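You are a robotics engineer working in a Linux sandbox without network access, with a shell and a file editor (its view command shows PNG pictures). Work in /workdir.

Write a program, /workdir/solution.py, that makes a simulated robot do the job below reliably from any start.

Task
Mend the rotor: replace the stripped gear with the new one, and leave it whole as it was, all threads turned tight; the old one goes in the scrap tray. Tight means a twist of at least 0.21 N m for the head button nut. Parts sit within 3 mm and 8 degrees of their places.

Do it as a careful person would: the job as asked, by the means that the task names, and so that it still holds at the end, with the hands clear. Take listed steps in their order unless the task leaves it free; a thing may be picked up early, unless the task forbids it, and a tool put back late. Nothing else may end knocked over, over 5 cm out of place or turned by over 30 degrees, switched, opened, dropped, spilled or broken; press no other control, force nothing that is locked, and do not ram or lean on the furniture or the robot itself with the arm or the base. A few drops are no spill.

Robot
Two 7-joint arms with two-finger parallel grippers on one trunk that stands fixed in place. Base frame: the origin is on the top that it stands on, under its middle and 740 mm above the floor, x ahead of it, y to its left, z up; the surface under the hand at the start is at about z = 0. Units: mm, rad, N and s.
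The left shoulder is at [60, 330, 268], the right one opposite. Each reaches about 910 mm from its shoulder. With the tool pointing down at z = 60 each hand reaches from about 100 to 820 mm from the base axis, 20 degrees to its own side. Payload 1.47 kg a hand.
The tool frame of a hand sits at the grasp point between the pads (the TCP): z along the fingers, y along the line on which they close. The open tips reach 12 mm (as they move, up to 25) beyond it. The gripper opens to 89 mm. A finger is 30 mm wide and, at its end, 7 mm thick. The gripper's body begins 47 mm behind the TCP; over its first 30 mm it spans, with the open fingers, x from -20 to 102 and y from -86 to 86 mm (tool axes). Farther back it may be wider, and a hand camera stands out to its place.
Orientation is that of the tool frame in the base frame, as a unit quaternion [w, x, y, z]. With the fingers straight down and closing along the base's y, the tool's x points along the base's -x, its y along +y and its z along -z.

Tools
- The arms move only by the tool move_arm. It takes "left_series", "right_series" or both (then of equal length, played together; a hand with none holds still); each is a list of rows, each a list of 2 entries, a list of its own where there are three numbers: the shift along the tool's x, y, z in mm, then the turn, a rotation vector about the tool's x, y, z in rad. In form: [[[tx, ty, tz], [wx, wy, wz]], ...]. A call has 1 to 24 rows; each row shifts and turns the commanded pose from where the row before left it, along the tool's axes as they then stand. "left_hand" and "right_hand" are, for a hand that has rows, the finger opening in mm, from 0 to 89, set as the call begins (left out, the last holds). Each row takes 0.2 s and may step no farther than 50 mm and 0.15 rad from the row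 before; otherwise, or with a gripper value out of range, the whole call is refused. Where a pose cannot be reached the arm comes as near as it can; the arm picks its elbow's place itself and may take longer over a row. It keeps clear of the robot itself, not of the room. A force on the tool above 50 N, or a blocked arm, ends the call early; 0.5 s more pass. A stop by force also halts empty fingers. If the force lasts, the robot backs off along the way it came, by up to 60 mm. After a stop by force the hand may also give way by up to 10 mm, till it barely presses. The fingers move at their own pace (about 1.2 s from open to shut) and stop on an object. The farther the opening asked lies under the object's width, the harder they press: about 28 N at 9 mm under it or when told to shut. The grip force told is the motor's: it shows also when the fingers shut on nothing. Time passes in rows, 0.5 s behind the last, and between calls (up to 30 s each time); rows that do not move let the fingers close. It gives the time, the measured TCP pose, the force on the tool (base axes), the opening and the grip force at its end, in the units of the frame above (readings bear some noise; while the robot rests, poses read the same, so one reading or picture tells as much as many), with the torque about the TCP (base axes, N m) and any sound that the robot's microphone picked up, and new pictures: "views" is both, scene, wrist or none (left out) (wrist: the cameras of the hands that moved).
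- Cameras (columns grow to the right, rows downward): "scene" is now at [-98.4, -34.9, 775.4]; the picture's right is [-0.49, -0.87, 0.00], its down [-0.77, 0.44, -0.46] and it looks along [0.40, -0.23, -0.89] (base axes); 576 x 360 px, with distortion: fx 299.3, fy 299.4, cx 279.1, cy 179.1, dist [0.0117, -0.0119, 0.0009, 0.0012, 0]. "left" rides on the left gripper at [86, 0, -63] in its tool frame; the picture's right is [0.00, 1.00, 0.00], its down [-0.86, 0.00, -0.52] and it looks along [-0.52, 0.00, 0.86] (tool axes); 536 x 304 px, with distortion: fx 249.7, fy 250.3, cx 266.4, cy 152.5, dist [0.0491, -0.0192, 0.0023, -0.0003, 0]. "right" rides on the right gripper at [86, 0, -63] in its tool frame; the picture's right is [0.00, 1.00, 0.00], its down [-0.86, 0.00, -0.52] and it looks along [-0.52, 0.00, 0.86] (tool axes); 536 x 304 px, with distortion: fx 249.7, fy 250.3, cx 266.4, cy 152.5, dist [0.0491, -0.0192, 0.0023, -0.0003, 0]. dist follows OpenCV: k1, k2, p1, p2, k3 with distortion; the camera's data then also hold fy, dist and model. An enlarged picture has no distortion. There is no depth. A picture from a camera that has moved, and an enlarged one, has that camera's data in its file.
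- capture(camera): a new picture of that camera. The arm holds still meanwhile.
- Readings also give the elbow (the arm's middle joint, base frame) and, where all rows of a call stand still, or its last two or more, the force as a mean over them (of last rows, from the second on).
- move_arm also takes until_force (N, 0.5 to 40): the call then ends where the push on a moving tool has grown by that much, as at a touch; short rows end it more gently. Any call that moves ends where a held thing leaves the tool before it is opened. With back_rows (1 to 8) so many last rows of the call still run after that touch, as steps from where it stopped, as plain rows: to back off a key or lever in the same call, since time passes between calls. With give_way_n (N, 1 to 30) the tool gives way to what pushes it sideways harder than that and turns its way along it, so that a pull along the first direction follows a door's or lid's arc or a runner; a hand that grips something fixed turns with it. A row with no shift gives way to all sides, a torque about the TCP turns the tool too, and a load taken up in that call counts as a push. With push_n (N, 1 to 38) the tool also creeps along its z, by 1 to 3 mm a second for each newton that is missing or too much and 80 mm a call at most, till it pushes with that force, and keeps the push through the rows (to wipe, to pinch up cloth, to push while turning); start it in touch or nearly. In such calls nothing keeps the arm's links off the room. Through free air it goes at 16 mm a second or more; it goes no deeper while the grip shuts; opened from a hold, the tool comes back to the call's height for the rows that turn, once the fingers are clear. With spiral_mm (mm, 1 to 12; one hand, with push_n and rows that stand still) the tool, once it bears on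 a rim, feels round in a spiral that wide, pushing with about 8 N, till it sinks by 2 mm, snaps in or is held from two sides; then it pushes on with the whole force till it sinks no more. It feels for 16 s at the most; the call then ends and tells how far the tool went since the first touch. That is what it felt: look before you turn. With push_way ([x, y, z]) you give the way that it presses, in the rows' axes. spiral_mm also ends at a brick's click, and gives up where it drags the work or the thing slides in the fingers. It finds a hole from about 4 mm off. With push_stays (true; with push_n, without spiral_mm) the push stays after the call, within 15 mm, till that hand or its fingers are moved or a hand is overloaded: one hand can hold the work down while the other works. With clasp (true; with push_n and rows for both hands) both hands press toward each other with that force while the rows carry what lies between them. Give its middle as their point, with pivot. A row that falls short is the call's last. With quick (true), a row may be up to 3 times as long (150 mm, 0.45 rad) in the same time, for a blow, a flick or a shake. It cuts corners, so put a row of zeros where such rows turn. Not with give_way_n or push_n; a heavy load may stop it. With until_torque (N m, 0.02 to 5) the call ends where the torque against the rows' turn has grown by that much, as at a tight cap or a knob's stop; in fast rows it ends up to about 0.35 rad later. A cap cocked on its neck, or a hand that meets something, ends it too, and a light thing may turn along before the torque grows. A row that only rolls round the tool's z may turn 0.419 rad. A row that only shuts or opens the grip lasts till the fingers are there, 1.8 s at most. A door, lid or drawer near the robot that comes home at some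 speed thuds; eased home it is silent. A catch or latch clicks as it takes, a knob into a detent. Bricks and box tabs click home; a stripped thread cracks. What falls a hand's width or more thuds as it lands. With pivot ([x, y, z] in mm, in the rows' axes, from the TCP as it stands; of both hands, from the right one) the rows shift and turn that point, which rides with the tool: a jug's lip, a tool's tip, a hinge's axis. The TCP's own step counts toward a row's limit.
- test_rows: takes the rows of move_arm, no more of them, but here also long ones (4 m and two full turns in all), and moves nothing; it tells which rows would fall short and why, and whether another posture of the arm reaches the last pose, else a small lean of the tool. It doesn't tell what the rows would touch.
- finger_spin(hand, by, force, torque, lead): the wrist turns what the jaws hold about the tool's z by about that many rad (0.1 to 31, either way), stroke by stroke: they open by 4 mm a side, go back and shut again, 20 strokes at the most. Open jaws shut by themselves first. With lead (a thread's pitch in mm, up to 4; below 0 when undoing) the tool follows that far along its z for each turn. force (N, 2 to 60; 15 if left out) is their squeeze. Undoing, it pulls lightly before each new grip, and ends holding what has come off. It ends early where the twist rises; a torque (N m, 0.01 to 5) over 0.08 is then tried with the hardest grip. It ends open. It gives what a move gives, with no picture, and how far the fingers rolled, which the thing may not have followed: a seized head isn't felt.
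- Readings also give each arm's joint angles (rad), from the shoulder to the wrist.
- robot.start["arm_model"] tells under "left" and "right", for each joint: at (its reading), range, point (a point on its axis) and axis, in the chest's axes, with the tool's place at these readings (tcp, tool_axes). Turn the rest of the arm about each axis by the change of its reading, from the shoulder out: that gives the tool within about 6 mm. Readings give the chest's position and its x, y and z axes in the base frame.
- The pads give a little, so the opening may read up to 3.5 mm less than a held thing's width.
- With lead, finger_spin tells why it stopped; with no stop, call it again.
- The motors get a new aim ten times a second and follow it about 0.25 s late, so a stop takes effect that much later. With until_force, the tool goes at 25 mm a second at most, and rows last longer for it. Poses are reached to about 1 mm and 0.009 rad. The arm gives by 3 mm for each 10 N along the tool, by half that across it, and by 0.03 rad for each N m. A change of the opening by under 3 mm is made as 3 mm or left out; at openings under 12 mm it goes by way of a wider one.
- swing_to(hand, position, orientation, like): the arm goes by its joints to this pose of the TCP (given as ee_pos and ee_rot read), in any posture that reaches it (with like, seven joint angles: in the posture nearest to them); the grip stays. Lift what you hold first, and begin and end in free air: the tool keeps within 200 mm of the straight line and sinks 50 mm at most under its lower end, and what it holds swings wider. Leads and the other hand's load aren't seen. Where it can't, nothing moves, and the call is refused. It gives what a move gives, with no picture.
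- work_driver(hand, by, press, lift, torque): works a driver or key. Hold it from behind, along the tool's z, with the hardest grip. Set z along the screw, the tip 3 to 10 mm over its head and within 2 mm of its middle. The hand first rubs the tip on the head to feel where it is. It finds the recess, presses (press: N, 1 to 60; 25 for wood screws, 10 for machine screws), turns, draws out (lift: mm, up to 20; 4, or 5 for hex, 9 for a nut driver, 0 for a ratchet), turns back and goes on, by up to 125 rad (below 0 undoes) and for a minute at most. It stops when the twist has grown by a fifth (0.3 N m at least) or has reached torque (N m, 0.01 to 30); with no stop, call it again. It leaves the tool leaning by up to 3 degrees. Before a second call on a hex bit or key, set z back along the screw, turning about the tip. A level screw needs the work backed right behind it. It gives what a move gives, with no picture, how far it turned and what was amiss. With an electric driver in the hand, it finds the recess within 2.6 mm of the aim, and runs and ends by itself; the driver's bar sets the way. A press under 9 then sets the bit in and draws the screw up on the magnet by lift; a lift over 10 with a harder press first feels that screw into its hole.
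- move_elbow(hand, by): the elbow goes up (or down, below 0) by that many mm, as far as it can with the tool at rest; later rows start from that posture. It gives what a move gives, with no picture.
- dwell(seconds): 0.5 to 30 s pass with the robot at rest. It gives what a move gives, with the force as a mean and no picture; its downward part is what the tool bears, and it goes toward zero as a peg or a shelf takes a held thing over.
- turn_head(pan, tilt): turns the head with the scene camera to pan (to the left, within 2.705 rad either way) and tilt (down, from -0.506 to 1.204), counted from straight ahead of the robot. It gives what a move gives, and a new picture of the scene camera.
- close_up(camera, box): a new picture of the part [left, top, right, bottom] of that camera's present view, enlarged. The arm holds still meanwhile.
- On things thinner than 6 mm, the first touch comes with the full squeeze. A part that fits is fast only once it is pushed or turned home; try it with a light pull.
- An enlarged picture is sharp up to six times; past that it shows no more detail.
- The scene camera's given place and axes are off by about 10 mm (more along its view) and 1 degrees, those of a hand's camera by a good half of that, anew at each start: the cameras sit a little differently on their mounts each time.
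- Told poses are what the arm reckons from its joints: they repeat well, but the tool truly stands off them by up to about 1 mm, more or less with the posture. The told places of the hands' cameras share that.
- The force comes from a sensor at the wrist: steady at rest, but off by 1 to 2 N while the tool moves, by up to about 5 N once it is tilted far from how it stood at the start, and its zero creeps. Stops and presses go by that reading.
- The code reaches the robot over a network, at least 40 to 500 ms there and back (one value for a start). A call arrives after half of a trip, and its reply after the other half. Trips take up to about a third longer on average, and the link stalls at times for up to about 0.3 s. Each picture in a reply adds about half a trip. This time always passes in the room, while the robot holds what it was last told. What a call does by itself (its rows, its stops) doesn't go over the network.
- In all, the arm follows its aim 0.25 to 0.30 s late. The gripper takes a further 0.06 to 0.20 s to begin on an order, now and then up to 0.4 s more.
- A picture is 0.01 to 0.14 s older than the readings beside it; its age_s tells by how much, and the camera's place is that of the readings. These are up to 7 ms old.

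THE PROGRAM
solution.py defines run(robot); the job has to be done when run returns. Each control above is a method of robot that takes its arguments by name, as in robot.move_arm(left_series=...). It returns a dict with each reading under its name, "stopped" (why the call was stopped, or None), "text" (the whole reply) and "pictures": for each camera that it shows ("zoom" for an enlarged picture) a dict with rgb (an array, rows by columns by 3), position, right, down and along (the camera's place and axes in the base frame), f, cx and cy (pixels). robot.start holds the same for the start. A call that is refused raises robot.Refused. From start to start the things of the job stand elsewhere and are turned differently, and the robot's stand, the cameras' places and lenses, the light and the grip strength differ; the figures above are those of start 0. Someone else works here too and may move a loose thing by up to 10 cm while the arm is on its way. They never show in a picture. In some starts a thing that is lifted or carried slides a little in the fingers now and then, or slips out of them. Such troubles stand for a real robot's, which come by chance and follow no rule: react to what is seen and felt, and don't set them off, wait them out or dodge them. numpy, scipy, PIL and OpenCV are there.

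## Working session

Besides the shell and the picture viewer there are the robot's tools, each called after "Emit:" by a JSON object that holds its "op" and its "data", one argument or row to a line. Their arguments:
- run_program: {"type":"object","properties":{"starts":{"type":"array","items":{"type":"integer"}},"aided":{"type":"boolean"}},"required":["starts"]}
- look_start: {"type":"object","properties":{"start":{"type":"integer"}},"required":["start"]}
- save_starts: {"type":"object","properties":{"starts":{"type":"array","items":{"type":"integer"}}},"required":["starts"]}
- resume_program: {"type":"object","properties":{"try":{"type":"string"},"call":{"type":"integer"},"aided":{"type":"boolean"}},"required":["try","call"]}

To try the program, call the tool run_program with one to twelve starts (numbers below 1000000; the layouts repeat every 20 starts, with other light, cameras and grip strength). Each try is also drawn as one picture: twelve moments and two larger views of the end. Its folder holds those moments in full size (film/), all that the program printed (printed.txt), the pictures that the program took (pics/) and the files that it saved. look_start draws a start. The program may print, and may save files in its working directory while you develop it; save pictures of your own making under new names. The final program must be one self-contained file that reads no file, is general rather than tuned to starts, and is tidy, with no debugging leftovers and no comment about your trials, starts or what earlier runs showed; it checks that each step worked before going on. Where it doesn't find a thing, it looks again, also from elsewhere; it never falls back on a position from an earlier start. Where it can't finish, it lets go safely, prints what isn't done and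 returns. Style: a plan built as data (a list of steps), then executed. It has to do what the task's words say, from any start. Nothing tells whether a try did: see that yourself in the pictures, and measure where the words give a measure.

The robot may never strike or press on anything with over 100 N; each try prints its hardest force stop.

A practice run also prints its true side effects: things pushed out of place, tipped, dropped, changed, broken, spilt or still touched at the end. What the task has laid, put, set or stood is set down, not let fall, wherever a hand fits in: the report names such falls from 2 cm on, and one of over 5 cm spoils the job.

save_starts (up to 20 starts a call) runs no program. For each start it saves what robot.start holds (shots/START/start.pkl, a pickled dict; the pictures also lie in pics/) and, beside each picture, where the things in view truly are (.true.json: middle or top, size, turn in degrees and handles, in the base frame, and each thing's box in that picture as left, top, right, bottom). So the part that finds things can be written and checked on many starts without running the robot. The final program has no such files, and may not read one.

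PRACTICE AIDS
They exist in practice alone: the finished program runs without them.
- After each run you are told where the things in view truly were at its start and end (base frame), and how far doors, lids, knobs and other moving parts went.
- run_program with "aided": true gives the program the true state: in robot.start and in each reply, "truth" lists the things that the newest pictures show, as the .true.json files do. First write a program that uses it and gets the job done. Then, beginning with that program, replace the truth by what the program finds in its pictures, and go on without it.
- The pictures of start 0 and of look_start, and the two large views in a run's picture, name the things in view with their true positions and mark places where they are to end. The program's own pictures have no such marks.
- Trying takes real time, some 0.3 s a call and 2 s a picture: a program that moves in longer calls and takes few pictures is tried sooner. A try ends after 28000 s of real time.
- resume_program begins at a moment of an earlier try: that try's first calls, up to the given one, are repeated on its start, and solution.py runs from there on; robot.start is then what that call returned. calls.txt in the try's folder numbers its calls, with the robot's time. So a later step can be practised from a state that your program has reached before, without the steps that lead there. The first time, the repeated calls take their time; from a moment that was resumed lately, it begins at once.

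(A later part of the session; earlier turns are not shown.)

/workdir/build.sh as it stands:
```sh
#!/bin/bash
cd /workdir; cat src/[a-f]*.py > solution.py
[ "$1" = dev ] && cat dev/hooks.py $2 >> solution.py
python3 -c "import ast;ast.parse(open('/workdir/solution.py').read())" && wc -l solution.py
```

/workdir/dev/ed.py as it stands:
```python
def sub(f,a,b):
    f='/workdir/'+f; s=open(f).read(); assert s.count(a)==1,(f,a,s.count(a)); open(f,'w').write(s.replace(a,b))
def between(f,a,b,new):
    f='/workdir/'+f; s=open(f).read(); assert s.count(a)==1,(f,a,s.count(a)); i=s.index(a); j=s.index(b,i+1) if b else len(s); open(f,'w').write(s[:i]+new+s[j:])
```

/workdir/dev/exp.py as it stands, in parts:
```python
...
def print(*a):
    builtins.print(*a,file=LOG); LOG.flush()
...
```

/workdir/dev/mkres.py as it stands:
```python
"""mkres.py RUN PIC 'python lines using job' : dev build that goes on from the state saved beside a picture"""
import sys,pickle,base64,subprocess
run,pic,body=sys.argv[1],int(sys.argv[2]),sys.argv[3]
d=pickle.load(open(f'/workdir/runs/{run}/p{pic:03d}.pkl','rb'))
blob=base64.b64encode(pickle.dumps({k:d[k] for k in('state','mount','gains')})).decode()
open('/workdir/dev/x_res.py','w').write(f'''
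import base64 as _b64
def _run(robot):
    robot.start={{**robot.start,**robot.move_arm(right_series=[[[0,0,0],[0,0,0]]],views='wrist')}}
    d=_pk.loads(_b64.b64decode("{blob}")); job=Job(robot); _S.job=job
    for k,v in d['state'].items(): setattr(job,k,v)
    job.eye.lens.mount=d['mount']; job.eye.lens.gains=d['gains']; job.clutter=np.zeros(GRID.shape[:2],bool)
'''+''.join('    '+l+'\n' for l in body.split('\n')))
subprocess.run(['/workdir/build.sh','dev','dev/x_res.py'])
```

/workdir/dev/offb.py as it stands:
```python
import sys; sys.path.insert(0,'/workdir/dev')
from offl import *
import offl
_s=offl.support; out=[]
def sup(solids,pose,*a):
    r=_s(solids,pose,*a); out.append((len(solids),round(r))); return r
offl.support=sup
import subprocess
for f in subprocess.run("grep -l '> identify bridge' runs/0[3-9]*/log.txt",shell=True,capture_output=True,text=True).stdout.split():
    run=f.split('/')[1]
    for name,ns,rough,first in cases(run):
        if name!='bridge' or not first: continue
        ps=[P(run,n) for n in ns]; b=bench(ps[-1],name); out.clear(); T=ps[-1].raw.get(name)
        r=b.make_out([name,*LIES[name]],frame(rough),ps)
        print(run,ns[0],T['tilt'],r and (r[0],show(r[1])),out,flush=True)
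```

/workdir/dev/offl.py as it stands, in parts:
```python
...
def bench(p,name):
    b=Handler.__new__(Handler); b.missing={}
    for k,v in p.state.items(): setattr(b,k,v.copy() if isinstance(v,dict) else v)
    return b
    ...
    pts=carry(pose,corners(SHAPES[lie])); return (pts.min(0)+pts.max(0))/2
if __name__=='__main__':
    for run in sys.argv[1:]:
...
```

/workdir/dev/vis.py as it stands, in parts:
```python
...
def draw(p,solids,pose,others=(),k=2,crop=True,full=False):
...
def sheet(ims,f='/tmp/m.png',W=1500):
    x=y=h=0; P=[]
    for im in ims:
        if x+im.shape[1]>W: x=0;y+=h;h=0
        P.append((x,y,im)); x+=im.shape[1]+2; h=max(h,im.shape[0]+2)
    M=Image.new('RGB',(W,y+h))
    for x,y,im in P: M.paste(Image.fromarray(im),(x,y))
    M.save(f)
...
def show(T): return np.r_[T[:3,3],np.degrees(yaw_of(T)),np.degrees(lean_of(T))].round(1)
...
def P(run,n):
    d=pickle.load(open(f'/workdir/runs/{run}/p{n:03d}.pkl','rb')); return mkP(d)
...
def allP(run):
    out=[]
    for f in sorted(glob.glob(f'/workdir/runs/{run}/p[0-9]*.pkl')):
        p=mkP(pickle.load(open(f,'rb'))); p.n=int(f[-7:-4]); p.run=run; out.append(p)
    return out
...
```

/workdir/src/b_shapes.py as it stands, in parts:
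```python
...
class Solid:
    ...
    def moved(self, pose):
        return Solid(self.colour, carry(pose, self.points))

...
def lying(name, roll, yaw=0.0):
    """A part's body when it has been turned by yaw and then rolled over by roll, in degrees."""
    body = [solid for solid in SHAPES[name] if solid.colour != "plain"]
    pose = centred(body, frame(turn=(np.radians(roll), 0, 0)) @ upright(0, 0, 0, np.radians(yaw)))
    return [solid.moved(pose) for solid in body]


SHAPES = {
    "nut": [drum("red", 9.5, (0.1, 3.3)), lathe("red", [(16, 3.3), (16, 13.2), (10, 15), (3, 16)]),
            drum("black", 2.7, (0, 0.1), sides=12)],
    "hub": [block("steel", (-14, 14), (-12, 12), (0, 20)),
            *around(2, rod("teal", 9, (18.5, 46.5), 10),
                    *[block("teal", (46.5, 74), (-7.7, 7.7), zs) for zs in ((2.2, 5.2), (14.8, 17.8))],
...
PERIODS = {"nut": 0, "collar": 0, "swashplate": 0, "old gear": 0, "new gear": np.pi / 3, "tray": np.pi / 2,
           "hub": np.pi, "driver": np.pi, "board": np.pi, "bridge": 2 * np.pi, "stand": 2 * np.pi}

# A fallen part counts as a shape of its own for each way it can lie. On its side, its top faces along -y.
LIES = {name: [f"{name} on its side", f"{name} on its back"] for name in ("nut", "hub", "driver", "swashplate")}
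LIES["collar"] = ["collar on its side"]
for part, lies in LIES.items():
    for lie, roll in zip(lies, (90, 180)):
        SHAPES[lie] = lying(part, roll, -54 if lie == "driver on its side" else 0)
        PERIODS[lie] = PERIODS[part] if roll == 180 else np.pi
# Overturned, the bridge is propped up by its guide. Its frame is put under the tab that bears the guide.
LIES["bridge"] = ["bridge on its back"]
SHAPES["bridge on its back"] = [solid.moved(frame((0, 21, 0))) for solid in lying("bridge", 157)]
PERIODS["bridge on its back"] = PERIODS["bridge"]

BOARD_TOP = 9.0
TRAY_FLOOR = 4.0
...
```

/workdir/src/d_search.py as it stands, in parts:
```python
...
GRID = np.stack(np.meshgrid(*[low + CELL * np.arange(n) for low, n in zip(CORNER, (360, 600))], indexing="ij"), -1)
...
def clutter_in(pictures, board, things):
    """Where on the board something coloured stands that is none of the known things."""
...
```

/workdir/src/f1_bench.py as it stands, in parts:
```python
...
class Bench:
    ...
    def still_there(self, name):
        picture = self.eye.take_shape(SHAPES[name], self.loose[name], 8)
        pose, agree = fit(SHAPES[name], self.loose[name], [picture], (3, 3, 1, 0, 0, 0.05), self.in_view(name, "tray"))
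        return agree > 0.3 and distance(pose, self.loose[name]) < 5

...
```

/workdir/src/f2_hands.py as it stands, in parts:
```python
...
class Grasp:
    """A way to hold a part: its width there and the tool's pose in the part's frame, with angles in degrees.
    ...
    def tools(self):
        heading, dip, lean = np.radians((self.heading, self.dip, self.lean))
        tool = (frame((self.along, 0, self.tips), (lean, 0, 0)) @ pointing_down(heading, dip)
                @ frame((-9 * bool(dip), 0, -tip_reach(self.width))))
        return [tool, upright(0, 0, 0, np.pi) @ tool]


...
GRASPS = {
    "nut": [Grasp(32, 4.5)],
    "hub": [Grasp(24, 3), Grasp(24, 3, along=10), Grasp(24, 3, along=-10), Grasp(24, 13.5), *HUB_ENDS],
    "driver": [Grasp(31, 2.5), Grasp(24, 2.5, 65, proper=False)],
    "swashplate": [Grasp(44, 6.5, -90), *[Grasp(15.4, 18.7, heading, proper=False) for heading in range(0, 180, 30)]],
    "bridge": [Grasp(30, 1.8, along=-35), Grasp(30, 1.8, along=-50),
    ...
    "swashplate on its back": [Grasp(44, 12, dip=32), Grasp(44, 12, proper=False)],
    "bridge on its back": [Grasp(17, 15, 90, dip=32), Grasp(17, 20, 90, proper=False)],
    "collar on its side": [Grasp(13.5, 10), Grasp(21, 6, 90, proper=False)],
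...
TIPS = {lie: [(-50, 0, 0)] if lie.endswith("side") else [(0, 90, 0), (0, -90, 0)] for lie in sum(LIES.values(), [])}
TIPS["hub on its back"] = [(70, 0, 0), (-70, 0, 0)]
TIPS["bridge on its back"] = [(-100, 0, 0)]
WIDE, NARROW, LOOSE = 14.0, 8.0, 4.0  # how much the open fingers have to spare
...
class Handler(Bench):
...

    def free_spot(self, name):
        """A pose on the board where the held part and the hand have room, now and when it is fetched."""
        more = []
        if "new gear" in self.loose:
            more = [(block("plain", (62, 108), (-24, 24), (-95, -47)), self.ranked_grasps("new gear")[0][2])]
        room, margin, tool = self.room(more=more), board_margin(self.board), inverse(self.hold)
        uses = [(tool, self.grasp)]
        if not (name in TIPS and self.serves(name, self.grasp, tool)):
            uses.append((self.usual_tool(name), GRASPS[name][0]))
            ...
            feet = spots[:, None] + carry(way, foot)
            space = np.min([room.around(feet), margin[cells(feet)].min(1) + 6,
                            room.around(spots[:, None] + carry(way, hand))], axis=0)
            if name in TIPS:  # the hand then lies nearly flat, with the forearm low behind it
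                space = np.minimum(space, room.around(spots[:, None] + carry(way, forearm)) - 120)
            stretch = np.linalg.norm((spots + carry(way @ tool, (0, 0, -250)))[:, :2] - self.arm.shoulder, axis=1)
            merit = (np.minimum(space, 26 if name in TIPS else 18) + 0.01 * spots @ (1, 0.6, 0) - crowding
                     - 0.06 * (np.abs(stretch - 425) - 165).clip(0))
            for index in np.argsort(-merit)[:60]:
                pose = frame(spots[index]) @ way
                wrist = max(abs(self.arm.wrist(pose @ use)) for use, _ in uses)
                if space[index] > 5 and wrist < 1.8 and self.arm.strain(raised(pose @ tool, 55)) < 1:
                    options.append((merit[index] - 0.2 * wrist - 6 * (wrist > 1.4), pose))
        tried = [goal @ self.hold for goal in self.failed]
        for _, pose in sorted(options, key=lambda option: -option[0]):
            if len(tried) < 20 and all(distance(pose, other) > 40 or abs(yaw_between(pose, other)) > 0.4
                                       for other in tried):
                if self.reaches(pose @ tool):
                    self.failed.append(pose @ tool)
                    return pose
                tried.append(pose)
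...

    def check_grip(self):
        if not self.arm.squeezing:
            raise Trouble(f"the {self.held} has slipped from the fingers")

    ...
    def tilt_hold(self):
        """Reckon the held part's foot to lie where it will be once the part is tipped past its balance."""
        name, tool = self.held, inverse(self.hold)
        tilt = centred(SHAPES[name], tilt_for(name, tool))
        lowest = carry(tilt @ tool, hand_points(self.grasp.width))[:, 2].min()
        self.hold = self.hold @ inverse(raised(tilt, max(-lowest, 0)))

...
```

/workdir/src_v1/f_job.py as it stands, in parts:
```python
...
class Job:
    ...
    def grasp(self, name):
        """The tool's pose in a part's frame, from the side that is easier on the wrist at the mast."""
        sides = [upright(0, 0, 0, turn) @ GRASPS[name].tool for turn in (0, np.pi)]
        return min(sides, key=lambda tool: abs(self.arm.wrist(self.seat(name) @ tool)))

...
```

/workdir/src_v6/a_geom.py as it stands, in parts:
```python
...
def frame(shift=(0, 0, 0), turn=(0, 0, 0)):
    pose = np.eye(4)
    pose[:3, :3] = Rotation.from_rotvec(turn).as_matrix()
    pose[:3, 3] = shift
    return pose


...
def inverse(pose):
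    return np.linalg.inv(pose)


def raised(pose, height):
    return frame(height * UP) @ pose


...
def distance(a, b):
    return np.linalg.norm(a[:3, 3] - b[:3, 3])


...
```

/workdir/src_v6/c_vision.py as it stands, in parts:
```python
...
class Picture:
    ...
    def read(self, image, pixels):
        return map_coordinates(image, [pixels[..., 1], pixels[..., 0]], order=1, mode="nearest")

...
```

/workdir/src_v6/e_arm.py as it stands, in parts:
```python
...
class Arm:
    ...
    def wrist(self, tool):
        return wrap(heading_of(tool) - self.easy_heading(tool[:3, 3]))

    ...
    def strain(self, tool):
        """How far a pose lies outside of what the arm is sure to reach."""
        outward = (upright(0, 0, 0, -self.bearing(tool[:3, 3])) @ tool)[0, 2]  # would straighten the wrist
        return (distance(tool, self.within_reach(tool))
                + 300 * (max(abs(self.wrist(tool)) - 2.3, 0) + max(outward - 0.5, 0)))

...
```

```bash
cd /workdir && n=$(grep -n "stopped in row 4 (right hand): the held" runs/047_start118/log.txt | head -1 | cut -d: -f1); sed -n "$((n-30)),$((n+12))p" runs/047_start118/log.txt | grep -v "fit \|spot\|settled\|close_up\|pic \|RAISED" | sed 's/^ *//; s/  */ /g' | cut -c1-180; grep -c "> set_down" runs/047_start118/log.txt;  grep "~ bridge" runs/047_start118/log.txt | awk '{print $NF}' | tr '\n' ' '
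```

```text
< locate [ 299.9 193.3 9. -119.9 0. ] true [312.0, 187.0, 16.0] -120.0 tilt 157
> best_grasp bridge on its back
#841 t2370.5 test_rows cpu2.3
< best_grasp ([ 299.9 193.3 9. -119.9 0. ],G17x,[299.9 193.3 54.3 -29.9 180. ],31.0) 
#842 t2378.2 move_ n20 d[-9.8 27.9 -6.5] w[-0.25 -0.2 2.55] {'right_hand': 31.0} p[299.4,193.4,240.7] F[-0.1,-0.3,-0.8] Mz-0.01 gap29.2/0.0 q[1.2,0.4,-0.1,1.5,0.0,1.2,1.6] 
#843 t2379.7 move_ n4 d[ 0. -0. 140.7] w[ 0. -0. 0.] {'right_hand': 31.0} p[299.7,193.9,99.6] F[-0.2,-0.3,-0.6] Mz0.0 gap29.2/0.0 q[1.2,0.5,-0.1,1.8,0.1,0.9,1.6] 
> still_there bridge on its back
< still_there True [ 299.9 193.3 9. -119.9 0. ] true [312.0, 187.0, 16.0] -120.0 tilt 157
> reach_down bridge on its back [299.9 193.3 54.3 -29.9 180. ]
#845 t2382.7 move_ n2 d[ 0. -0. 45.] w[-0. -0. 0.] {'until_force': 5} p[298.3,193.1,53.8] F[-0.2,-0.2,-0.9] Mz0.01 gap29.2/0.1 q[1.2,0.6,-0.1,1.8,0.1,0.8,1.6] 
< reach_down True 
> still_there bridge on its back
< still_there True [ 299.9 193.3 9. -119.9 0. ] true [312.0, 187.0, 16.0] -120.0 tilt 157
#847 t2384.5 move_ n1 d[0. 0. 0.] w[0. 0. 0.] {'right_hand': 6.0} p[298.5,193.2,54.3] F[0.0,0.1,-0.8] Mz0.01 gap18.0/28.4 q[1.2,0.6,-0.1,1.8,0.1,0.8,1.6] 
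#848 t2385.6 move_ n2 d[ -0. -0. -20.] w[-0. -0. -0.] p[298.5,192.9,73.7] F[-0.3,-0.5,-2.4] Mz0.0 gap18.0/27.7 q[1.2,0.5,-0.1,1.8,0.1,0.8,1.6] 
~ bridge [ 300.2 191.2 8. -120. ] tilt 157
< pick_up held bridge on its back [ 299.4 192.2 28.4 -119.9 0.2] true [311.0, 185.0, 35.0] -120.0 tilt 157
< get_hold held bridge on its back [ 299.4 192.2 28.4 -119.9 0.2] true [311.0, 185.0, 35.0] -120.0 tilt 157
> recover bridge
#849 t2387.2 move_ n4 d[0. 0. 0.] w[0. 0. 0.] p[298.7,193.1,74.1] F[-0.1,-0.3,-2.0] Mz0.0 gap18.0/28.2 q[1.2,0.5,-0.1,1.8,0.1,0.8,1.6] 
#850 t2388.7 move_ n9 d[ 0. 0. -165.7] w[0. 0. 0.] p[299.1,193.2,142.3] F[0.0,-0.5,-1.2] Mz0.0 gap6.8/0.2 q[1.2,0.4,-0.1,1.7,0.0,1.0,1.6] STOP stopped in row 4 (right hand): the he
~ bridge [ 276.8 202.5 9. -116. ] tilt 90
> recover bridge
#851 t2390.2 move_ n4 d[0. 0. 0.] w[0. 0. 0.] p[299.0,193.2,142.3] F[0.2,-0.4,-0.9] Mz0.01 gap6.8/0.1 q[1.2,0.4,-0.1,1.7,0.0,1.0,1.6] 
#852 t2392.0 move_ n5 d[ -0.4 0.1 -97.7] w[ 0. -0. 0.] p[298.9,193.1,240.2] F[-0.1,-0.4,-0.8] Mz0.0 gap6.8/0.1 q[1.2,0.4,-0.1,1.6,0.0,1.2,1.6] 
> find_on_mast bridge
#853 t2395.2 move_ n8 d[196.2 296.9 -19.9] w[ 0.01 0.08 -0.16] p[345.3,-158.8,266.7] F[0.1,-0.3,-1.0] Mz0.01 gap6.8/0.0 q[1.0,-0.6,-0.3,2.4,-0.2,1.2,1.1] 
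#854 t2397.0 move_ n1 d[-0. 0. 0.3] w[-0. 0. -0.] p[345.0,-159.7,265.4] F[0.2,-0.3,-0.9] Mz0.0 gap6.8/0.1 q[1.0,-0.6,-0.3,2.4,-0.2,1.2,1.1] 
#856 t2398.4 move_ n1 d[0 0 0] w[0 0 0] {'hand': 'right','by': 200} p[345.0,-159.6,265.5] F[0.1,-0.4,-0.9] Mz0.01 gap6.8/0.2 q[1.0,-0.6,-0.3,2.4,-0.2,1.2,1.1] 
! right hand out of reach, approached as far as the arm can: row 1
21
157 157 157 157 157 157 157 157 157 157 157 157 157 157 157 157 157 157 157 157 157 157 157 157 157 157 157 157 157 157 157 157 157 157 157 157 157 157 157 157 157 157 157 157 157 157 157 157 157 157 157 157 157 157 157 157 157 157 157 157 157 157 157 157 157 154 154 157 157 157 157 157 157 157 157 157 157 157 157 157 157 157 157 157 157 157 157 157 157 157 157 90 
```

```bash
cd /workdir && python3 - <<'E'
import sys; sys.path.insert(0,'dev')
from ed import *
sub('src/f2_hands.py','''                if space[index] > 5 and wrist < 1.8 and self.arm.strain(raised(pose @ tool, 55)) < 1:
''','''                strain = max(self.arm.strain(raised(pose @ use, 55)) for use, _ in uses)
                if space[index] > 5 and wrist < 1.8 and strain < 1:
''')
between('src/b_shapes.py','# A fallen part counts','BOARD_TOP = 9.0','''# A fallen part counts as a shape of its own for each way it can lie. On its side, its top faces along -y.
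LIES = {name: [f"{name} on its side", f"{name} on its back"]
        for name in ("nut", "hub", "driver", "swashplate", "bridge")}
LIES["collar"] = ["collar on its side"]
for part, lies in LIES.items():
    for lie, roll in zip(lies, (90, 180)):
        SHAPES[lie] = lying(part, roll, -54 if lie == "driver on its side" else 0)
        PERIODS[lie] = PERIODS[part] if roll == 180 else np.pi
# Overturned, the bridge is propped up by its guide. Its frame is put under the tab that bears the guide.
SHAPES["bridge on its back"] = [solid.moved(frame((0, 21, 0))) for solid in lying("bridge", 157)]

''')
sub('src/f2_hands.py','''    "bridge on its back": [Grasp(17''','''    "bridge on its side": [Grasp(9, 16, along=30), Grasp(9, 16, along=-30)],
    "bridge on its back": [Grasp(17''')
E
timeout 500 python3 dev/offb.py; head -3 runs/047_start118/calls.txt; tail -2 runs/047_start118/calls.txt;  python3 -c "
from dev.vis import *
print([(p.n,p.call,p.label[-1]) for p in allP('047_start118')[-28:-20]])"
python3 dev/mkres.py 045_start118 107 "$(cat dev/again.txt)
STEP='mount'; job.loose['bridge']=upright(218,-21,9,1.2); globals()['TRIES']=5; print(job.attempt('again','bridge'))"
```

```text
038_start16 78 0 ('bridge', array([ 269.5,   20.4,    9. , -122.7,    0. ])) [(6, 65102), (5, 60284)]
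043_start92 58 1 ('bridge', array([301.9,  44.4,   9. , -76.4,   0. ])) [(6, 38029), (5, 34254)]
044_start110 52 0 ('bridge', array([ 367.7, -117.7,    9. , -103.4,    0. ])) [(6, 37541), (5, 15766), (5, 15573), (5, 27086)]
044_start110 126 16 ('bridge', array([ 318.7, -142.7,   20.5,  -47.4,   14.8])) [(6, 53243), (5, 47535)]
044_start110 138 16 ('bridge', array([ 318.6, -142.9,   20.5,  -47.5,   15. ])) [(6, 53529), (5, 47699)]
044_start112 29 0 ('bridge', array([ 275.6,   39.4,    9. , -105. ,    0. ])) [(6, 59274), (5, 46925)]
045_start118 96 0 ('bridge', array([ 228.6,   -4.4,    9. , -119.4,    0. ])) [(6, 57961), (5, 53511)]
045_start118 108 157 ('bridge on its back', array([ 191.3,  -11.7,    9. , -110. ,    0. ])) [(6, 55154), (5, 62698)]
045_start118 120 156 ('bridge on its back', array([ 216.3,  -10.3,    9. , -144.3,    0. ])) [(6, 47552), (5, 55320)]
045_start118 143 157 ('bridge on its back', array([266.8, 122.9,   9. , -29.9,   0. ])) [(6, 45258), (5, 49059)]
046_start118 4 157 ('bridge on its back', array([ 191.4,  -11.6,    9. , -110. ,    0. ])) [(6, 55811), (5, 63406)]
047_start118 4 157 ('bridge on its back', array([ 191.4,  -11.5,    9. , -109.9,    0. ])) [(6, 56040), (5, 63723)]
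047_start118 34 157 ('bridge on its back', array([ 298.8,  194. ,    9. , -119.7,    0. ])) [(6, 57164), (5, 65198)]
047_start118 46 157 ('bridge on its back', array([ 293.3,  197.7,    9. , -119.3,    0. ])) [(6, 57106), (5, 65278)]
047_start118 58 157 ('bridge on its back', array([ 286.1,  201.6,    9. , -119.3,    0. ])) [(6, 56420), (5, 64378)]
047_start118 88 157 ('bridge on its back', array([ 299.1,  194.3,    9. , -119.8,    0. ])) [(6, 57465), (5, 65366)]
047_start118 118 157 ('bridge on its back', array([ 298.8,  194.6,    9. , -120. ,    0. ])) [(6, 57274), (5, 65034)]
047_start118 148 157 ('bridge on its back', array([ 299.4,  193.8,    9. , -120. ,    0. ])) [(6, 57329), (5, 65372)]
047_start118 178 157 ('bridge on its back', array([ 298. ,  194.9,    9. , -120. ,    0. ])) [(6, 57388), (5, 65536)]
047_start118 208 157 ('bridge on its back', array([ 298.7,  194.4,    9. , -119.8,    0. ])) [(6, 57675), (5, 65831)]
047_start118 251 90 ('bridge on its side', array([ 297.5,  192.8,    9. , -115.8,    0. ])) [(5, 35155), (5, 32442)]
1 1.3 s move_arm
2 5.6 s move_arm
3 6.8 s move_arm
1375 2515.8 s move_arm
1376 2516.0 s close_up
[(232, 840, 'locate'), (233, 844, 'still_there'), (234, 846, 'still_there'), (235, 855, 'find_on_mast'), (236, 858, 'find_on_mast'), (237, 861, 'identify'), (238, 863, 'identify'), (239, 865, 'identify')]
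1831 solution.py
```

Emit:
{"op": "resume_program", "data": {
  "try": "045_start118",
  "call": 454,
  "aided": true
}}

```text
start 118: the program ran to its end; ended at 1242 s after 177 calls; force stops 0; side effects: none; picture: runs/048_start118/film.png
truly, at the start (base frame, mm): mast stand middle [308.0, -146.0, 88.0], turned -79.0 degrees; tail drive gear middle [308.0, -146.0, 39.0], turned -79.0 degrees; new gear middle [274.0, 154.0, 20.0], turned -19.0 degrees; bearing bridge middle [320.0, -143.0, 96.0], turned -79.0 degrees; swashplate middle [320.0, -143.0, 105.0], turned -79.0 degrees; swash driver middle [308.0, -146.0, 124.0], turned -79.0 degrees; rotor hub middle [308.0, -146.0, 145.0], turned -79.0 degrees; head button nut middle [308.0, -146.0, 163.0], turned -79.0 degrees; stripped gear middle [308.0, -146.0, 54.0], turned -79.0 degrees; scrap top [320.0, -350.0, 13.0], turned -90.0 degrees; rotor leaflet middle [558.0, -45.0, 133.0], turned -93.0 degrees; grey kit board middle [290.0, -90.0, 11.0], turned -90.0 degrees; scrap tray middle [320.0, -350.0, 22.0], turned -90.0 degrees
truly, at the end (base frame, mm): mast stand middle [308.0, -146.0, 88.0], turned -79.0 degrees; tail drive gear middle [308.0, -146.0, 39.0], turned -78.0 degrees; new gear middle [308.0, -146.0, 54.0], turned -78.0 degrees; shaft collar middle [308.0, -146.0, 72.0], turned -146.0 degrees; bearing bridge middle [221.0, 6.0, 16.0], turned 76.0 degrees; swashplate middle [326.0, 11.0, 21.0], turned -44.0 degrees; swash driver middle [334.0, 73.0, 16.0], turned -165.0 degrees; rotor hub middle [389.0, 50.0, 19.0], turned -90.0 degrees; head button nut middle [385.0, 157.0, 17.0], turned -20.0 degrees; stripped gear middle [320.0, -350.0, 24.0], turned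 -135.0 degrees; scrap top [320.0, -350.0, 13.0], turned -90.0 degrees; grey kit board middle [290.0, -90.0, 11.0], turned -90.0 degrees; rotor leaflet middle [558.0, -45.0, 133.0], turned -93.0 degrees; scrap tray middle [320.0, -350.0, 22.0], turned -90.0 degrees; field tray middle [95.0, 580.0, 15.0], turned 0.0 degrees
again bridge: test
again bridge: the bridge on its back touched down too early
again bridge: the bridge on its back is no longer where it was
again bridge: the bridge on its back touched down too early
again bridge: the bridge on its back is no longer where it was
False
t 1241.8 calls 177 pics 50
```

```bash
cd /workdir && grep -v "spot\|settled\|close_up" runs/048_start118/log.txt | awk '/> set_down/{f=1} f' | grep -v '^ *pic' | sed 's/^ *//; s/  */ /g' | cut -c1-170 | head -24;  grep "< best_grasp\|> set_down\|< identify\|< locate\|< still_there\|> leave\|RAISED" runs/048_start118/log.txt | sed 's/^ *//; s/  */ /g' | uniq | cut -c1-150 | head -30
```

```text
> set_down [240. 158. 9. 75. 0.]
> carry_to [239.8 158.1 97. 165. 179.9]
#42 t971.6 move_ n24 d[107.3 -17.4 -20.6] w[ 0. 0. -3.09] p[238.7,150.9,95.1] F[-0.3,-1.0,-1.5] Mz-0.01 gap18.0/28.0 q[0.9,0.3,0.4,2.0,-0.2,0.8,-1.4] 
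~ bridge [237.5 151.1 30. 67. ] tilt 157
#43 t972.8 move_ n2 d[ 1.3 7.6 -2. ] w[ 0. 0. -0.13] p[240.5,157.8,97.3] F[-0.4,-0.8,-1.1] Mz-0.01 gap18.0/27.8 q[0.8,0.4,0.4,2.0,-0.2,0.8,-1.5] 
~ bridge [239.1 157.8 32. 75. ] tilt 156
< carry_to held bridge on its back [241. 157.8 52.3 74.7 0.3] true [227.0, 161.0, 59.0] 75.0 tilt 156
> check_hold
fit 5s/1p agree 0.92 d[-0.5 0.6 -0.5] w[0. 0. 0.] -> [240.2 157.4 51.8 74.7 0.3]
< check_hold True held bridge on its back [241. 157.8 52.3 74.7 0.3] true [227.0, 161.0, 59.0] 75.0 tilt 156
#45 t975.5 move_ n10 d[-0.1 -0. 73. ] w[-0. -0. -0.] {'until_force': 2.5} p[240.5,157.5,65.7] F[-0.5,-1.1,-0.9] Mz0.0 gap18.0/27.1 q[0.9,0.4,0.4,2.0,-0.2,0.7,-1.5] STOP s
~ bridge [239.1 157.8 1. 75. ] tilt 158
RAISED Trouble('the bridge on its back touched down too early')
RAISED Trouble('the bridge on its back touched down too early')
RAISED Trouble('the bridge on its back touched down too early')
RAISED Trouble('the bridge on its back touched down too early')
> recover bridge
#46 t977.1 move_ n4 d[0. 0. 0.] w[0. 0. 0.] p[240.7,157.8,65.9] F[-0.3,-1.0,-1.1] Mz-0.01 gap18.0/28.0 q[0.9,0.4,0.4,2.0,-0.2,0.7,-1.5] 
#47 t979.6 move_ n9 d[ -0.6 0.4 -174.3] w[-0. -0. -0.] p[241.0,157.2,240.5] F[-0.6,-0.8,-1.4] Mz-0.01 gap18.0/29.0 q[0.8,0.2,0.5,1.8,-0.1,1.2,-1.6] 
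~ bridge [240.1 157.8 176. 75. ] tilt 158
> leave
#48 t979.6 test_rows cpu2.0
> carry_to [233.8 2.1 108.7 165. 179.9]
#49 t985.8 move_ n14 d[ -33.9 -152.1 131.1] w[ 0. 0.01 -0.01] p[234.1,2.2,110.1] F[-0.6,-0.9,-1.4] Mz-0.01 gap18.0/27.9 q[0.7,-0.1,0.4,2.5,0.1,0.7,-1.9] 
< identify bridge on its back [ 191.5 -11.6 9. -109.9 0. ] true [205.0, -16.0, 16.0] -110.0 tilt 157 T157
< locate [ 192. -11.8 9. -109.9 0. ] true [205.0, -16.0, 16.0] -110.0 tilt 157
< best_grasp ([ 192. -11.8 9. -109.9 0. ],G17x,[192. -11.8 54.3 -19.9 180. ],31.0) 
< still_there True [ 192. -11.8 9. -109.9 0. ] true [205.0, -16.0, 16.0] -110.0 tilt 157
> set_down [240. 158. 9. 75. 0.]
RAISED Trouble('the bridge on its back touched down too early')
> leave
< identify bridge on its back [236.8 2. 9. 78. 0. ] true [222.0, 6.0, 16.0] 77.0 tilt 156 T156
< locate [236.3 2. 9. 77.9 0. ] true [222.0, 6.0, 16.0] 77.0 tilt 156
< best_grasp ([236.3 2. 9. 77.9 0. ],G17,[241.9 0.8 50.2 -12.1 148. ],31.0) 
< still_there True [236.3 2. 9. 77.9 0. ] true [222.0, 6.0, 16.0] 77.0 tilt 156
< still_there False [236.3 2. 9. 77.9 0. ] true [222.0, 6.0, 16.0] 77.0 tilt 156
RAISED Trouble('the bridge on its back is no longer where it was')
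< identify bridge on its back [236.9 2.1 9. 77.9 0. ] true [222.0, 6.0, 16.0] 77.0 tilt 156 T156
< locate [236.2 2.1 9. 77.9 0. ] true [222.0, 6.0, 16.0] 77.0 tilt 156
< best_grasp ([236.2 2.1 9. 77.9 0. ],G17x,[236.2 2.1 54.3 167.9 180. ],31.0) 
< still_there True [236.2 2.1 9. 77.9 0. ] true [222.0, 6.0, 16.0] 77.0 tilt 156
> set_down [240. 158. 9. 75. 0.]
RAISED Trouble('the bridge on its back touched down too early')
> leave
< identify bridge on its back [235.5 1.6 9. 76.7 0. ] true [221.0, 6.0, 16.0] 76.0 tilt 156 T156
< locate [235. 1.8 9. 76.5 0. ] true [221.0, 6.0, 16.0] 76.0 tilt 156
< best_grasp ([235. 1.8 9. 76.5 0. ],G17,[240.6 0.4 50.2 -13.5 148. ],31.0) 
< still_there True [235. 1.8 9. 76.5 0. ] true [221.0, 6.0, 16.0] 76.0 tilt 156
< still_there False [235. 1.8 9. 76.5 0. ] true [221.0, 6.0, 16.0] 76.0 tilt 156
RAISED Trouble('the bridge on its back is no longer where it was')
```

```bash
cd /workdir && grep -B4 "< still_there False" runs/048_start118/log.txt | grep "pic\|fit"; python3 - <<'E'
from dev.vis import *
ps=[p for p in allP('048_start118') if p.label[-1]=='still_there']
n='bridge on its back'
sheet([tag(draw(p,SHAPES[n],p.state['loose'][n],k=1,crop=False),p.n) for p in ps[1:4]],W=1620)
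E
```

```text
         pic 25
         fit 5s/1p agree 0.21 d[0.1 1.6 0.8] w[0.  0.  1.2] -> [234.7   2.4   9.8  79.1   0. ]
         pic 50
         fit 5s/1p agree 0.15 d[-0.2 -0.   0.3] w[ 0.   0.  -1.2] -> [235.    1.6   9.3  75.3   0. ]
```

View /tmp/m.png

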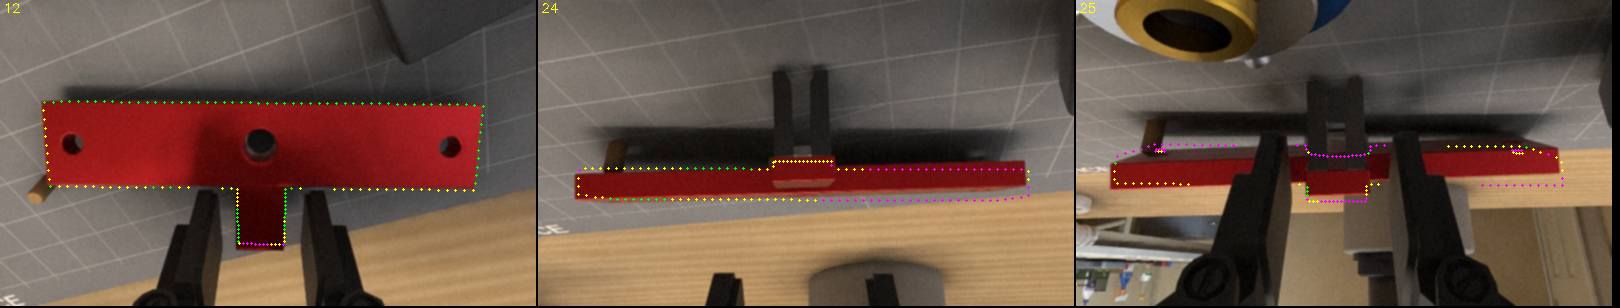

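```bash
cd /workdir && python3 - <<'E'
s=open('dev/mkres.py').read()
s=s.replace("blob=base64","""sys.path.insert(0,'/workdir/dev'); import vis,zlib
base=sys.argv[4] if len(sys.argv)>4 else run
ov=[vis.P(base,n) for n in (1,2)]; st=next(p for p in map(lambda n:vis.P(base,n),range(7,20)) if p.state['board'] is not None)
for p in ov: p.lens=st.lens
S=st.state; d['clutter']=vis.np.argwhere(vis.clutter_in(ov,S['board'],{'stand':S['stand'],**{n:S['stand']@T for n,T in S['stack'].items()},**S['loose']})).astype('int16'); print('clutter',len(d['clutter']))
blob=base64""").replace("('state','mount','gains')","('state','mount','gains','clutter')").replace("job.clutter=np.zeros(GRID.shape[:2],bool)","job.clutter=np.zeros(GRID.shape[:2],bool); job.clutter[tuple(d['clutter'].T)]=True")
open('dev/mkres.py','w').write(s)
E
python3 dev/mkres.py 045_start118 107 "$(cat dev/again.txt)
STEP='mount'; job.loose['bridge']=upright(218,-21,9,1.2); globals()['TRIES']=5; print(job.attempt('again','bridge'))"
```

```text
1831 solution.py
clutter 236
```

Emit:
{"op": "resume_program", "data": {
  "try": "045_start118",
  "call": 454,
  "aided": true
}}

```text
start 118: the program ran to its end; ended at 1119 s after 126 calls; force stops 0; side effects: rm bridge is still touched; picture: runs/049_start118/film.png
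truly, at the start (base frame, mm): mast stand middle [308.0, -146.0, 88.0], turned -79.0 degrees; tail drive gear middle [308.0, -146.0, 39.0], turned -79.0 degrees; new gear middle [274.0, 154.0, 20.0], turned -19.0 degrees; bearing bridge middle [320.0, -143.0, 96.0], turned -79.0 degrees; swashplate middle [320.0, -143.0, 105.0], turned -79.0 degrees; swash driver middle [308.0, -146.0, 124.0], turned -79.0 degrees; rotor hub middle [308.0, -146.0, 145.0], turned -79.0 degrees; head button nut middle [308.0, -146.0, 163.0], turned -79.0 degrees; stripped gear middle [308.0, -146.0, 54.0], turned -79.0 degrees; scrap top [320.0, -350.0, 13.0], turned -90.0 degrees; rotor leaflet middle [558.0, -45.0, 133.0], turned -93.0 degrees; grey kit board middle [290.0, -90.0, 11.0], turned -90.0 degrees; scrap tray middle [320.0, -350.0, 22.0], turned -90.0 degrees
truly, at the end (base frame, mm): mast stand middle [308.0, -146.0, 88.0], turned -79.0 degrees; tail drive gear middle [308.0, -146.0, 39.0], turned -78.0 degrees; new gear middle [308.0, -146.0, 54.0], turned -78.0 degrees; shaft collar middle [308.0, -146.0, 72.0], turned -146.0 degrees; bearing bridge middle [239.0, 31.0, 205.0], turned -119.0 degrees; swashplate middle [326.0, 11.0, 21.0], turned -44.0 degrees; swash driver middle [334.0, 73.0, 16.0], turned -165.0 degrees; rotor hub middle [389.0, 50.0, 19.0], turned -90.0 degrees; head button nut middle [385.0, 157.0, 17.0], turned -20.0 degrees; stripped gear middle [320.0, -350.0, 24.0], turned -135.0 degrees; scrap top [320.0, -350.0, 13.0], turned -90.0 degrees; grey kit board middle [290.0, -90.0, 11.0], turned -90.0 degrees; rotor leaflet middle [558.0, -45.0, 133.0], turned -93.0 degrees; field tray middle [95.0, 580.0, 15.0], turned 0.0 degrees
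again bridge: test
again bridge: the bridge on its back is no longer where it was
again bridge: there is no room for the bridge on its back
again bridge: there is no room for the bridge on its back
again bridge: there is no room for the bridge on its back
False
t 1119.0 calls 126 pics 36
```

```bash
cd /workdir && grep "< best_grasp\|> set_down\|< identify\|< locate\|< still_there\|> leave\|RAISED\|test_rows" runs/049_start118/log.txt | sed 's/^ *//; s/  */ /g' | uniq | cut -c1-150 | head -40; grep -B4 "< still_there False" runs/049_start118/log.txt | grep "pic\|fit"; python3 - <<'E'
from dev.vis import *
ps=[p for p in allP('049_start118') if p.label[-1]=='still_there']
n='bridge on its back'
sheet([tag(draw(p,SHAPES[n],p.state['loose'][n],k=1,crop=False),p.n) for p in ps[3:6]],W=1620)
E
```

```text
< identify bridge on its back [ 191.3 -11.5 9. -109.9 0. ] true [205.0, -16.0, 16.0] -110.0 tilt 157 T157
< locate [ 192. -11.8 9. -109.9 0. ] true [205.0, -16.0, 16.0] -110.0 tilt 157
#33 t947.4 test_rows cpu2.3
< best_grasp ([ 192. -11.8 9. -109.9 0. ],G17x,[192. -11.8 54.3 -19.9 180. ],31.0) 
< still_there True [ 192. -11.8 9. -109.9 0. ] true [205.0, -16.0, 16.0] -110.0 tilt 157
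#42 t963.5 test_rows cpu2.0
> set_down [ 210. 26. 9. -120. 0.]
< still_there True [ 210.4 26.7 9. -120.1 0. ] true [222.0, 20.0, 16.0] -120.0 tilt 157
< locate [ 209.6 26.8 9. -120. 0. ] true [222.0, 20.0, 16.0] -120.0 tilt 157
#55 t983.0 test_rows cpu2.1
< best_grasp ([ 209.6 26.8 9. -120. 0. ],G17,[204.6 29.7 50.2 150. 148. ],31.0) 
< still_there True [ 209.6 26.8 9. -120. 0. ] true [222.0, 20.0, 16.0] -120.0 tilt 157
< still_there False [ 209.6 26.8 9. -120. 0. ] true [222.0, 20.0, 16.0] -120.0 tilt 157
RAISED Trouble('the bridge on its back is no longer where it was')
< identify bridge on its back [ 209.2 27.3 9. -120.1 0. ] true [222.0, 20.0, 16.0] -120.0 tilt 157 T157
< locate [ 209.8 26.7 9. -120. 0. ] true [222.0, 20.0, 16.0] -120.0 tilt 157
#95 t1059.7 test_rows cpu2.2
< best_grasp ([ 209.8 26.7 9. -120. 0. ],G17,[214.7 23.8 50.2 -30. 148. ],31.0) 
< still_there True [ 209.8 26.7 9. -120. 0. ] true [222.0, 20.0, 16.0] -120.0 tilt 157
#103 t1076.0 test_rows cpu1.7
> set_down [ 228. 38. 9. -120. 0.]
< still_there True [ 227.6 38.4 9. -119.9 0. ] true [239.0, 32.0, 16.0] -120.0 tilt 157
< locate [ 227.1 38.4 9. -119.7 0. ] true [239.0, 32.0, 16.0] -120.0 tilt 157
#116 t1096.3 test_rows cpu2.2
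< best_grasp ([ 227.1 38.4 9. -119.7 0. ],G17,[222.1 41.3 50.2 150.3 148. ],31.0) 
< still_there True [ 227.1 38.4 9. -119.7 0. ] true [239.0, 32.0, 16.0] -120.0 tilt 157
> leave
RAISED Trouble('there is no room for the bridge on its back')
> leave
RAISED Trouble('there is no room for the bridge on its back')
> leave
RAISED Trouble('there is no room for the bridge on its back')
         pic 18
         fit 5s/1p agree 0.30 d[ 0.4 -0.6 -0.5] w[0.  0.  0.4] -> [ 208.9   26.7    8.5 -119.6    0. ]
```

View /tmp/m.png

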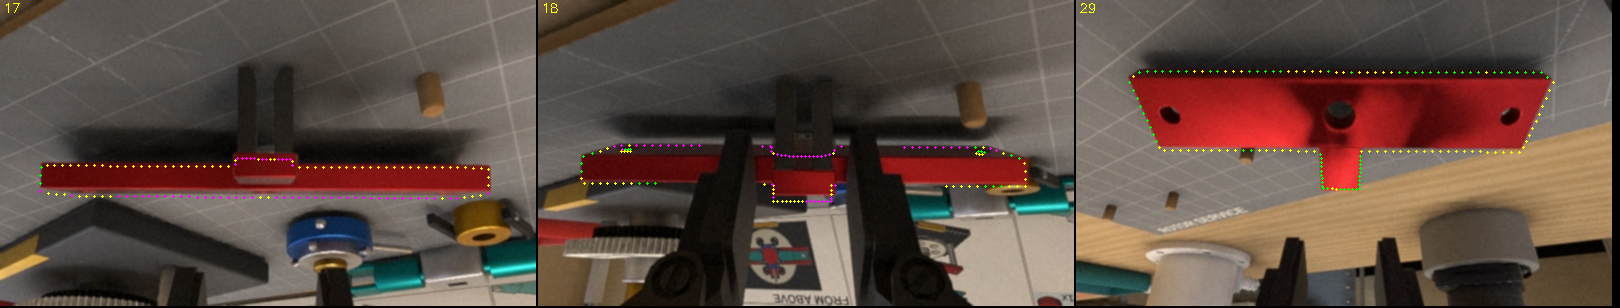

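```bash
cd /workdir && cat > dev/offs.py <<'E'
import sys; sys.path.insert(0,'/workdir/dev')
from offl import *
def handler(p,base):
    b=bench(p,'x'); b.failed=[]; a=Arm.__new__(Arm); a.shoulder=np.array([60.,-330]); b.arm=a
    ov=[P(base,n) for n in (1,2)]; st=next(q for q in map(lambda n:P(base,n),range(7,20)) if q.state['board'] is not None)
    for q in ov: q.lens=st.lens
    S=st.state; b.clutter=clutter_in(ov,S['board'],{'stand':S['stand'],**{n:S['stand']@T for n,T in S['stack'].items()},**S['loose']})
    b.reaches=lambda g: True
    return b
if __name__=='__main__':
    p=P('049_start118',36); b=handler(p,'045_start118'); n='bridge on its back'; del b.loose[n]
    b.held=n; b.grasp=GRASPS[n][0]; b.hold=inverse(b.grasp.tools[0]); b.tilt_hold(); tool=inverse(b.hold); print(tool.round(2))
    import inspect,textwrap
    src=open('/workdir/src/f2_hands.py').read(); src=textwrap.dedent(src[src.index('    def free_spot'):src.index('    def check_grip')])
    src=src.replace("        for index in np.argsort(-merit)[:60]:","        I=np.argsort(-merit)[:60]; print(round(np.degrees(heading)),(space>5).sum(),[(spots[i,:2].astype(int).tolist(),round(space[i]),round(self.arm.wrist(frame(spots[i])@way@tool),1),round(self.arm.strain(raised(frame(spots[i])@way@tool,55)))) for i in I[::29]])\n        for index in I:")
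    exec(src); 
    try: print(show(free_spot(b,n)))
    except Trouble as e: print(e)
E
python3 dev/offs.py | sed 's/np.float64//g'
```

```text
[[-0.   -1.    0.   -0.  ]
 [-0.37 -0.   -0.93 29.24]
 [ 0.93 -0.   -0.37 46.09]
 [ 0.    0.    0.    1.  ]]
90 121 [([270, 98], 20, (-2.7), 159), ([270, 86], 9, (-2.7), 146), ([324, 176], 12, (-2.7), 241)]
105 25 [([306, 170], 14, (-2.5), 136), ([324, 146], 2, (-2.4), 103), ([324, 152], -2, (-2.4), 110)]
120 0 [([366, 182], 4, (-2.1), 76), ([366, 206], -4, (-2.1), 98), ([360, 14], -19, (-2.0), 28)]
135 0 [([288, -28], -7, (-1.8), 41), ([312, -40], -20, (-1.7), 23), ([360, 20], -22, (-1.7), 50)]
150 0 [([210, 44], -12, (-1.8), 23), ([258, 38], -20, (-1.7), 56), ([198, 50], -24, (-1.8), 26)]
165 0 [([210, 110], -2, (-1.6), 37), ([234, 110], -14, (-1.5), 49), ([264, 98], -18, (-1.4), 49)]
180 0 [([222, 176], -4, (-1.3), 37), ([306, 164], -18, (-1.2), 53), ([342, 164], -22, (-1.1), 53)]
195 0 [([330, 224], -12, (-0.9), 70), ([342, 206], -22, (-0.9), 57), ([306, 218], -25, (-0.9), 58)]
210 0 [([348, 242], -20, (-0.6), 78), ([216, -34], -20, (-0.6), 103), ([360, 206], -32, (-0.6), 85)]
225 0 [([354, 248], -10, (-0.3), 113), ([360, 224], -14, (-0.3), 115), ([354, 212], -15, (-0.3), 116)]
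240 0 [([312, 200], -1, (-0.1), 127), ([330, 236], -6, (-0.1), 127), ([264, 98], -4, (-0.1), 127)]
255 0 [([234, 158], 4, (0.1), 127), ([246, 206], -4, (0.1), 127), ([240, 86], -2, (0.2), 131)]
270 0 [([228, -22], -10, (0.5), 119), ([234, -16], -16, (0.5), 110), ([246, -28], -18, (0.6), 94)]
285 0 [([198, -52], -18, (0.8), 46), ([228, -58], -29, (0.9), 26), ([270, -52], -33, (1.0), 5)]
300 0 [([246, 212], -22, (0.9), 24), ([180, -124], -26, (1.2), 0), ([180, -100], -31, (1.1), 0)]
315 0 [([174, -136], -20, (1.4), 0), ([198, -100], -32, (1.4), 0), ([210, -100], -36, (1.5), 0)]
330 0 [([174, 140], -42, (1.3), 0), ([174, -34], -42, (1.5), 0), ([180, 20], -48, (1.5), 0)]
345 0 [([174, 140], -68, (1.6), 0), ([174, -34], -68, (1.8), 0), ([180, 74], -74, (1.7), 0)]
360 0 [([174, 122], -78, (1.9), 0), ([174, -34], -78, (2.0), 0), ([180, 62], -84, (1.9), 0)]
there is no room for the bridge on its back
```

```bash
cd /workdir && sed -i 's/\[(-100, 0, 0)\]/[(-92, 0, 0)]/' src/f2_hands.py && python3 dev/offs.py | sed 's/np.float64//g' | tail -20 | cut -c1-110; grep -h -A3 "> leave" runs/041*/log.txt runs/044*/log.txt | grep "> carry_to" | sed 's/^ *//; s/  */ /g' | head -24 | tr '\n' ' '
```

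```text
90 119 [([270, 98], 20, (-2.7), 140), ([276, 86], 8, (-2.7), 123), ([330, 176], 12, (-2.7), 220)]
105 23 [([306, 170], 14, (-2.5), 117), ([324, 146], 2, (-2.4), 84), ([378, -58], -10, (-2.1), 0)]
120 0 [([366, 182], 4, (-2.1), 61), ([366, 206], -4, (-2.1), 82), ([342, 206], -8, (-2.2), 80)]
135 0 [([282, -16], -6, (-1.8), 39), ([228, -10], -17, (-1.9), 52), ([354, -22], -21, (-1.7), 2)]
150 0 [([294, 32], -9, (-1.6), 42), ([270, 32], -19, (-1.6), 43), ([198, 50], -24, (-1.8), 23)]
165 0 [([204, 116], -8, (-1.6), 44), ([204, 104], -16, (-1.6), 33), ([300, 104], -20, (-1.4), 57)]
180 0 [([330, 152], -10, (-1.1), 40), ([318, 164], -18, (-1.1), 53), ([342, 164], -22, (-1.1), 49)]
195 0 [([324, 218], -8, (-0.9), 55), ([330, 230], -19, (-0.9), 66), ([204, -106], -14, (-0.8), 49)]
210 0 [([336, 236], -14, (-0.6), 62), ([354, 242], -26, (-0.6), 65), ([222, -40], -22, (-0.6), 97)]
225 0 [([342, 242], -4, (-0.3), 95), ([348, 158], -10, (-0.3), 101), ([354, 116], -12, (-0.2), 104)]
240 6 [([318, 182], 8, (-0.1), 109), ([324, 194], -2, (-0.1), 109), ([306, 92], -3, (0.0), 110)]
255 38 [([246, 152], 15, (0.1), 108), ([288, 212], 6, (0.1), 107), ([330, 242], 2, (0.2), 105)]
270 15 [([348, 236], 12, (0.5), 79), ([324, 224], 3, (0.5), 82), ([252, 206], -2, (0.4), 93)]
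285 13 [([300, 212], 10, (0.7), 47), ([294, 230], -2, (0.7), 51), ([258, 230], -4, (0.6), 60)]
300 5 [([246, 200], 6, (0.9), 12), ([258, 218], -6, (0.9), 10), ([264, 188], -12, (0.9), 4)]
315 0 [([198, 140], 4, (1.1), 0), ([174, 140], -12, (1.1), 0), ([198, -76], -16, (1.4), 0)]
330 0 [([174, 140], -10, (1.3), 0), ([180, 56], -16, (1.4), 0), ([186, 32], -22, (1.5), 0)]
345 0 [([174, 140], -34, (1.6), 0), ([174, -88], -37, (1.8), 0), ([174, -76], -40, (1.8), 0)]
360 0 [([174, 140], -42, (1.9), 0), ([174, -130], -42, (2.2), 0), ([180, -22], -48, (2.0), 0)]
there is no room for the bridge on its back
```

```bash
cd /workdir && python3 - <<'E'
import sys; sys.path.insert(0,'dev')
from ed import *
sub('src/f2_hands.py','''TIPS["bridge on its back"] = [(-92, 0, 0)]
''','''TIPS["bridge on its back"], TIPS["bridge on its side"] = [(-67, 0, 0)], [(-35, 0, 0)]
''')
sub('src/f1_bench.py','''        return agree > 0.3 and distance(pose, self.loose[name]) < 5''','''        return agree > 0.25 and distance(pose, self.loose[name]) < 5''')
E
python3 dev/offs.py | sed 's/np.float64//g' | tail -1 | cut -c1-110; cat runs/04[2-5]*/log.txt | grep -B1 "< still_there" | grep -A1 "fit " | grep -v "^--" | paste - - | awk '{for(i=1;i<=NF;i++) if($i=="still_there") r=$(i+1); if ($4<0.42) print $4, r}' | sort | uniq -c | tr '\n' ';'
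python3 dev/mkres.py 045_start118 107 "$(cat dev/again.txt)
STEP='mount'; job.loose['bridge']=upright(218,-21,9,1.2); globals()['TRIES']=5; print(job.attempt('again','bridge'))"
```

```text
[ 210.   26.    9. -120.    0.]
      2 0.00 False;      1 0.03 False;      1 0.04 False;      1 0.12 False;      1 0.17 False;      1 0.21 False;      1 0.24 False;      1 0.25 False;      1 0.27 False;      3 0.33 True;      3 0.34 True;      1 0.35 True;      1 0.36 True;      3 0.37 True;      1 0.38 True;      1 0.39 True;      2 0.40 True;      4 0.41 True;1831 solution.py
clutter 236
```

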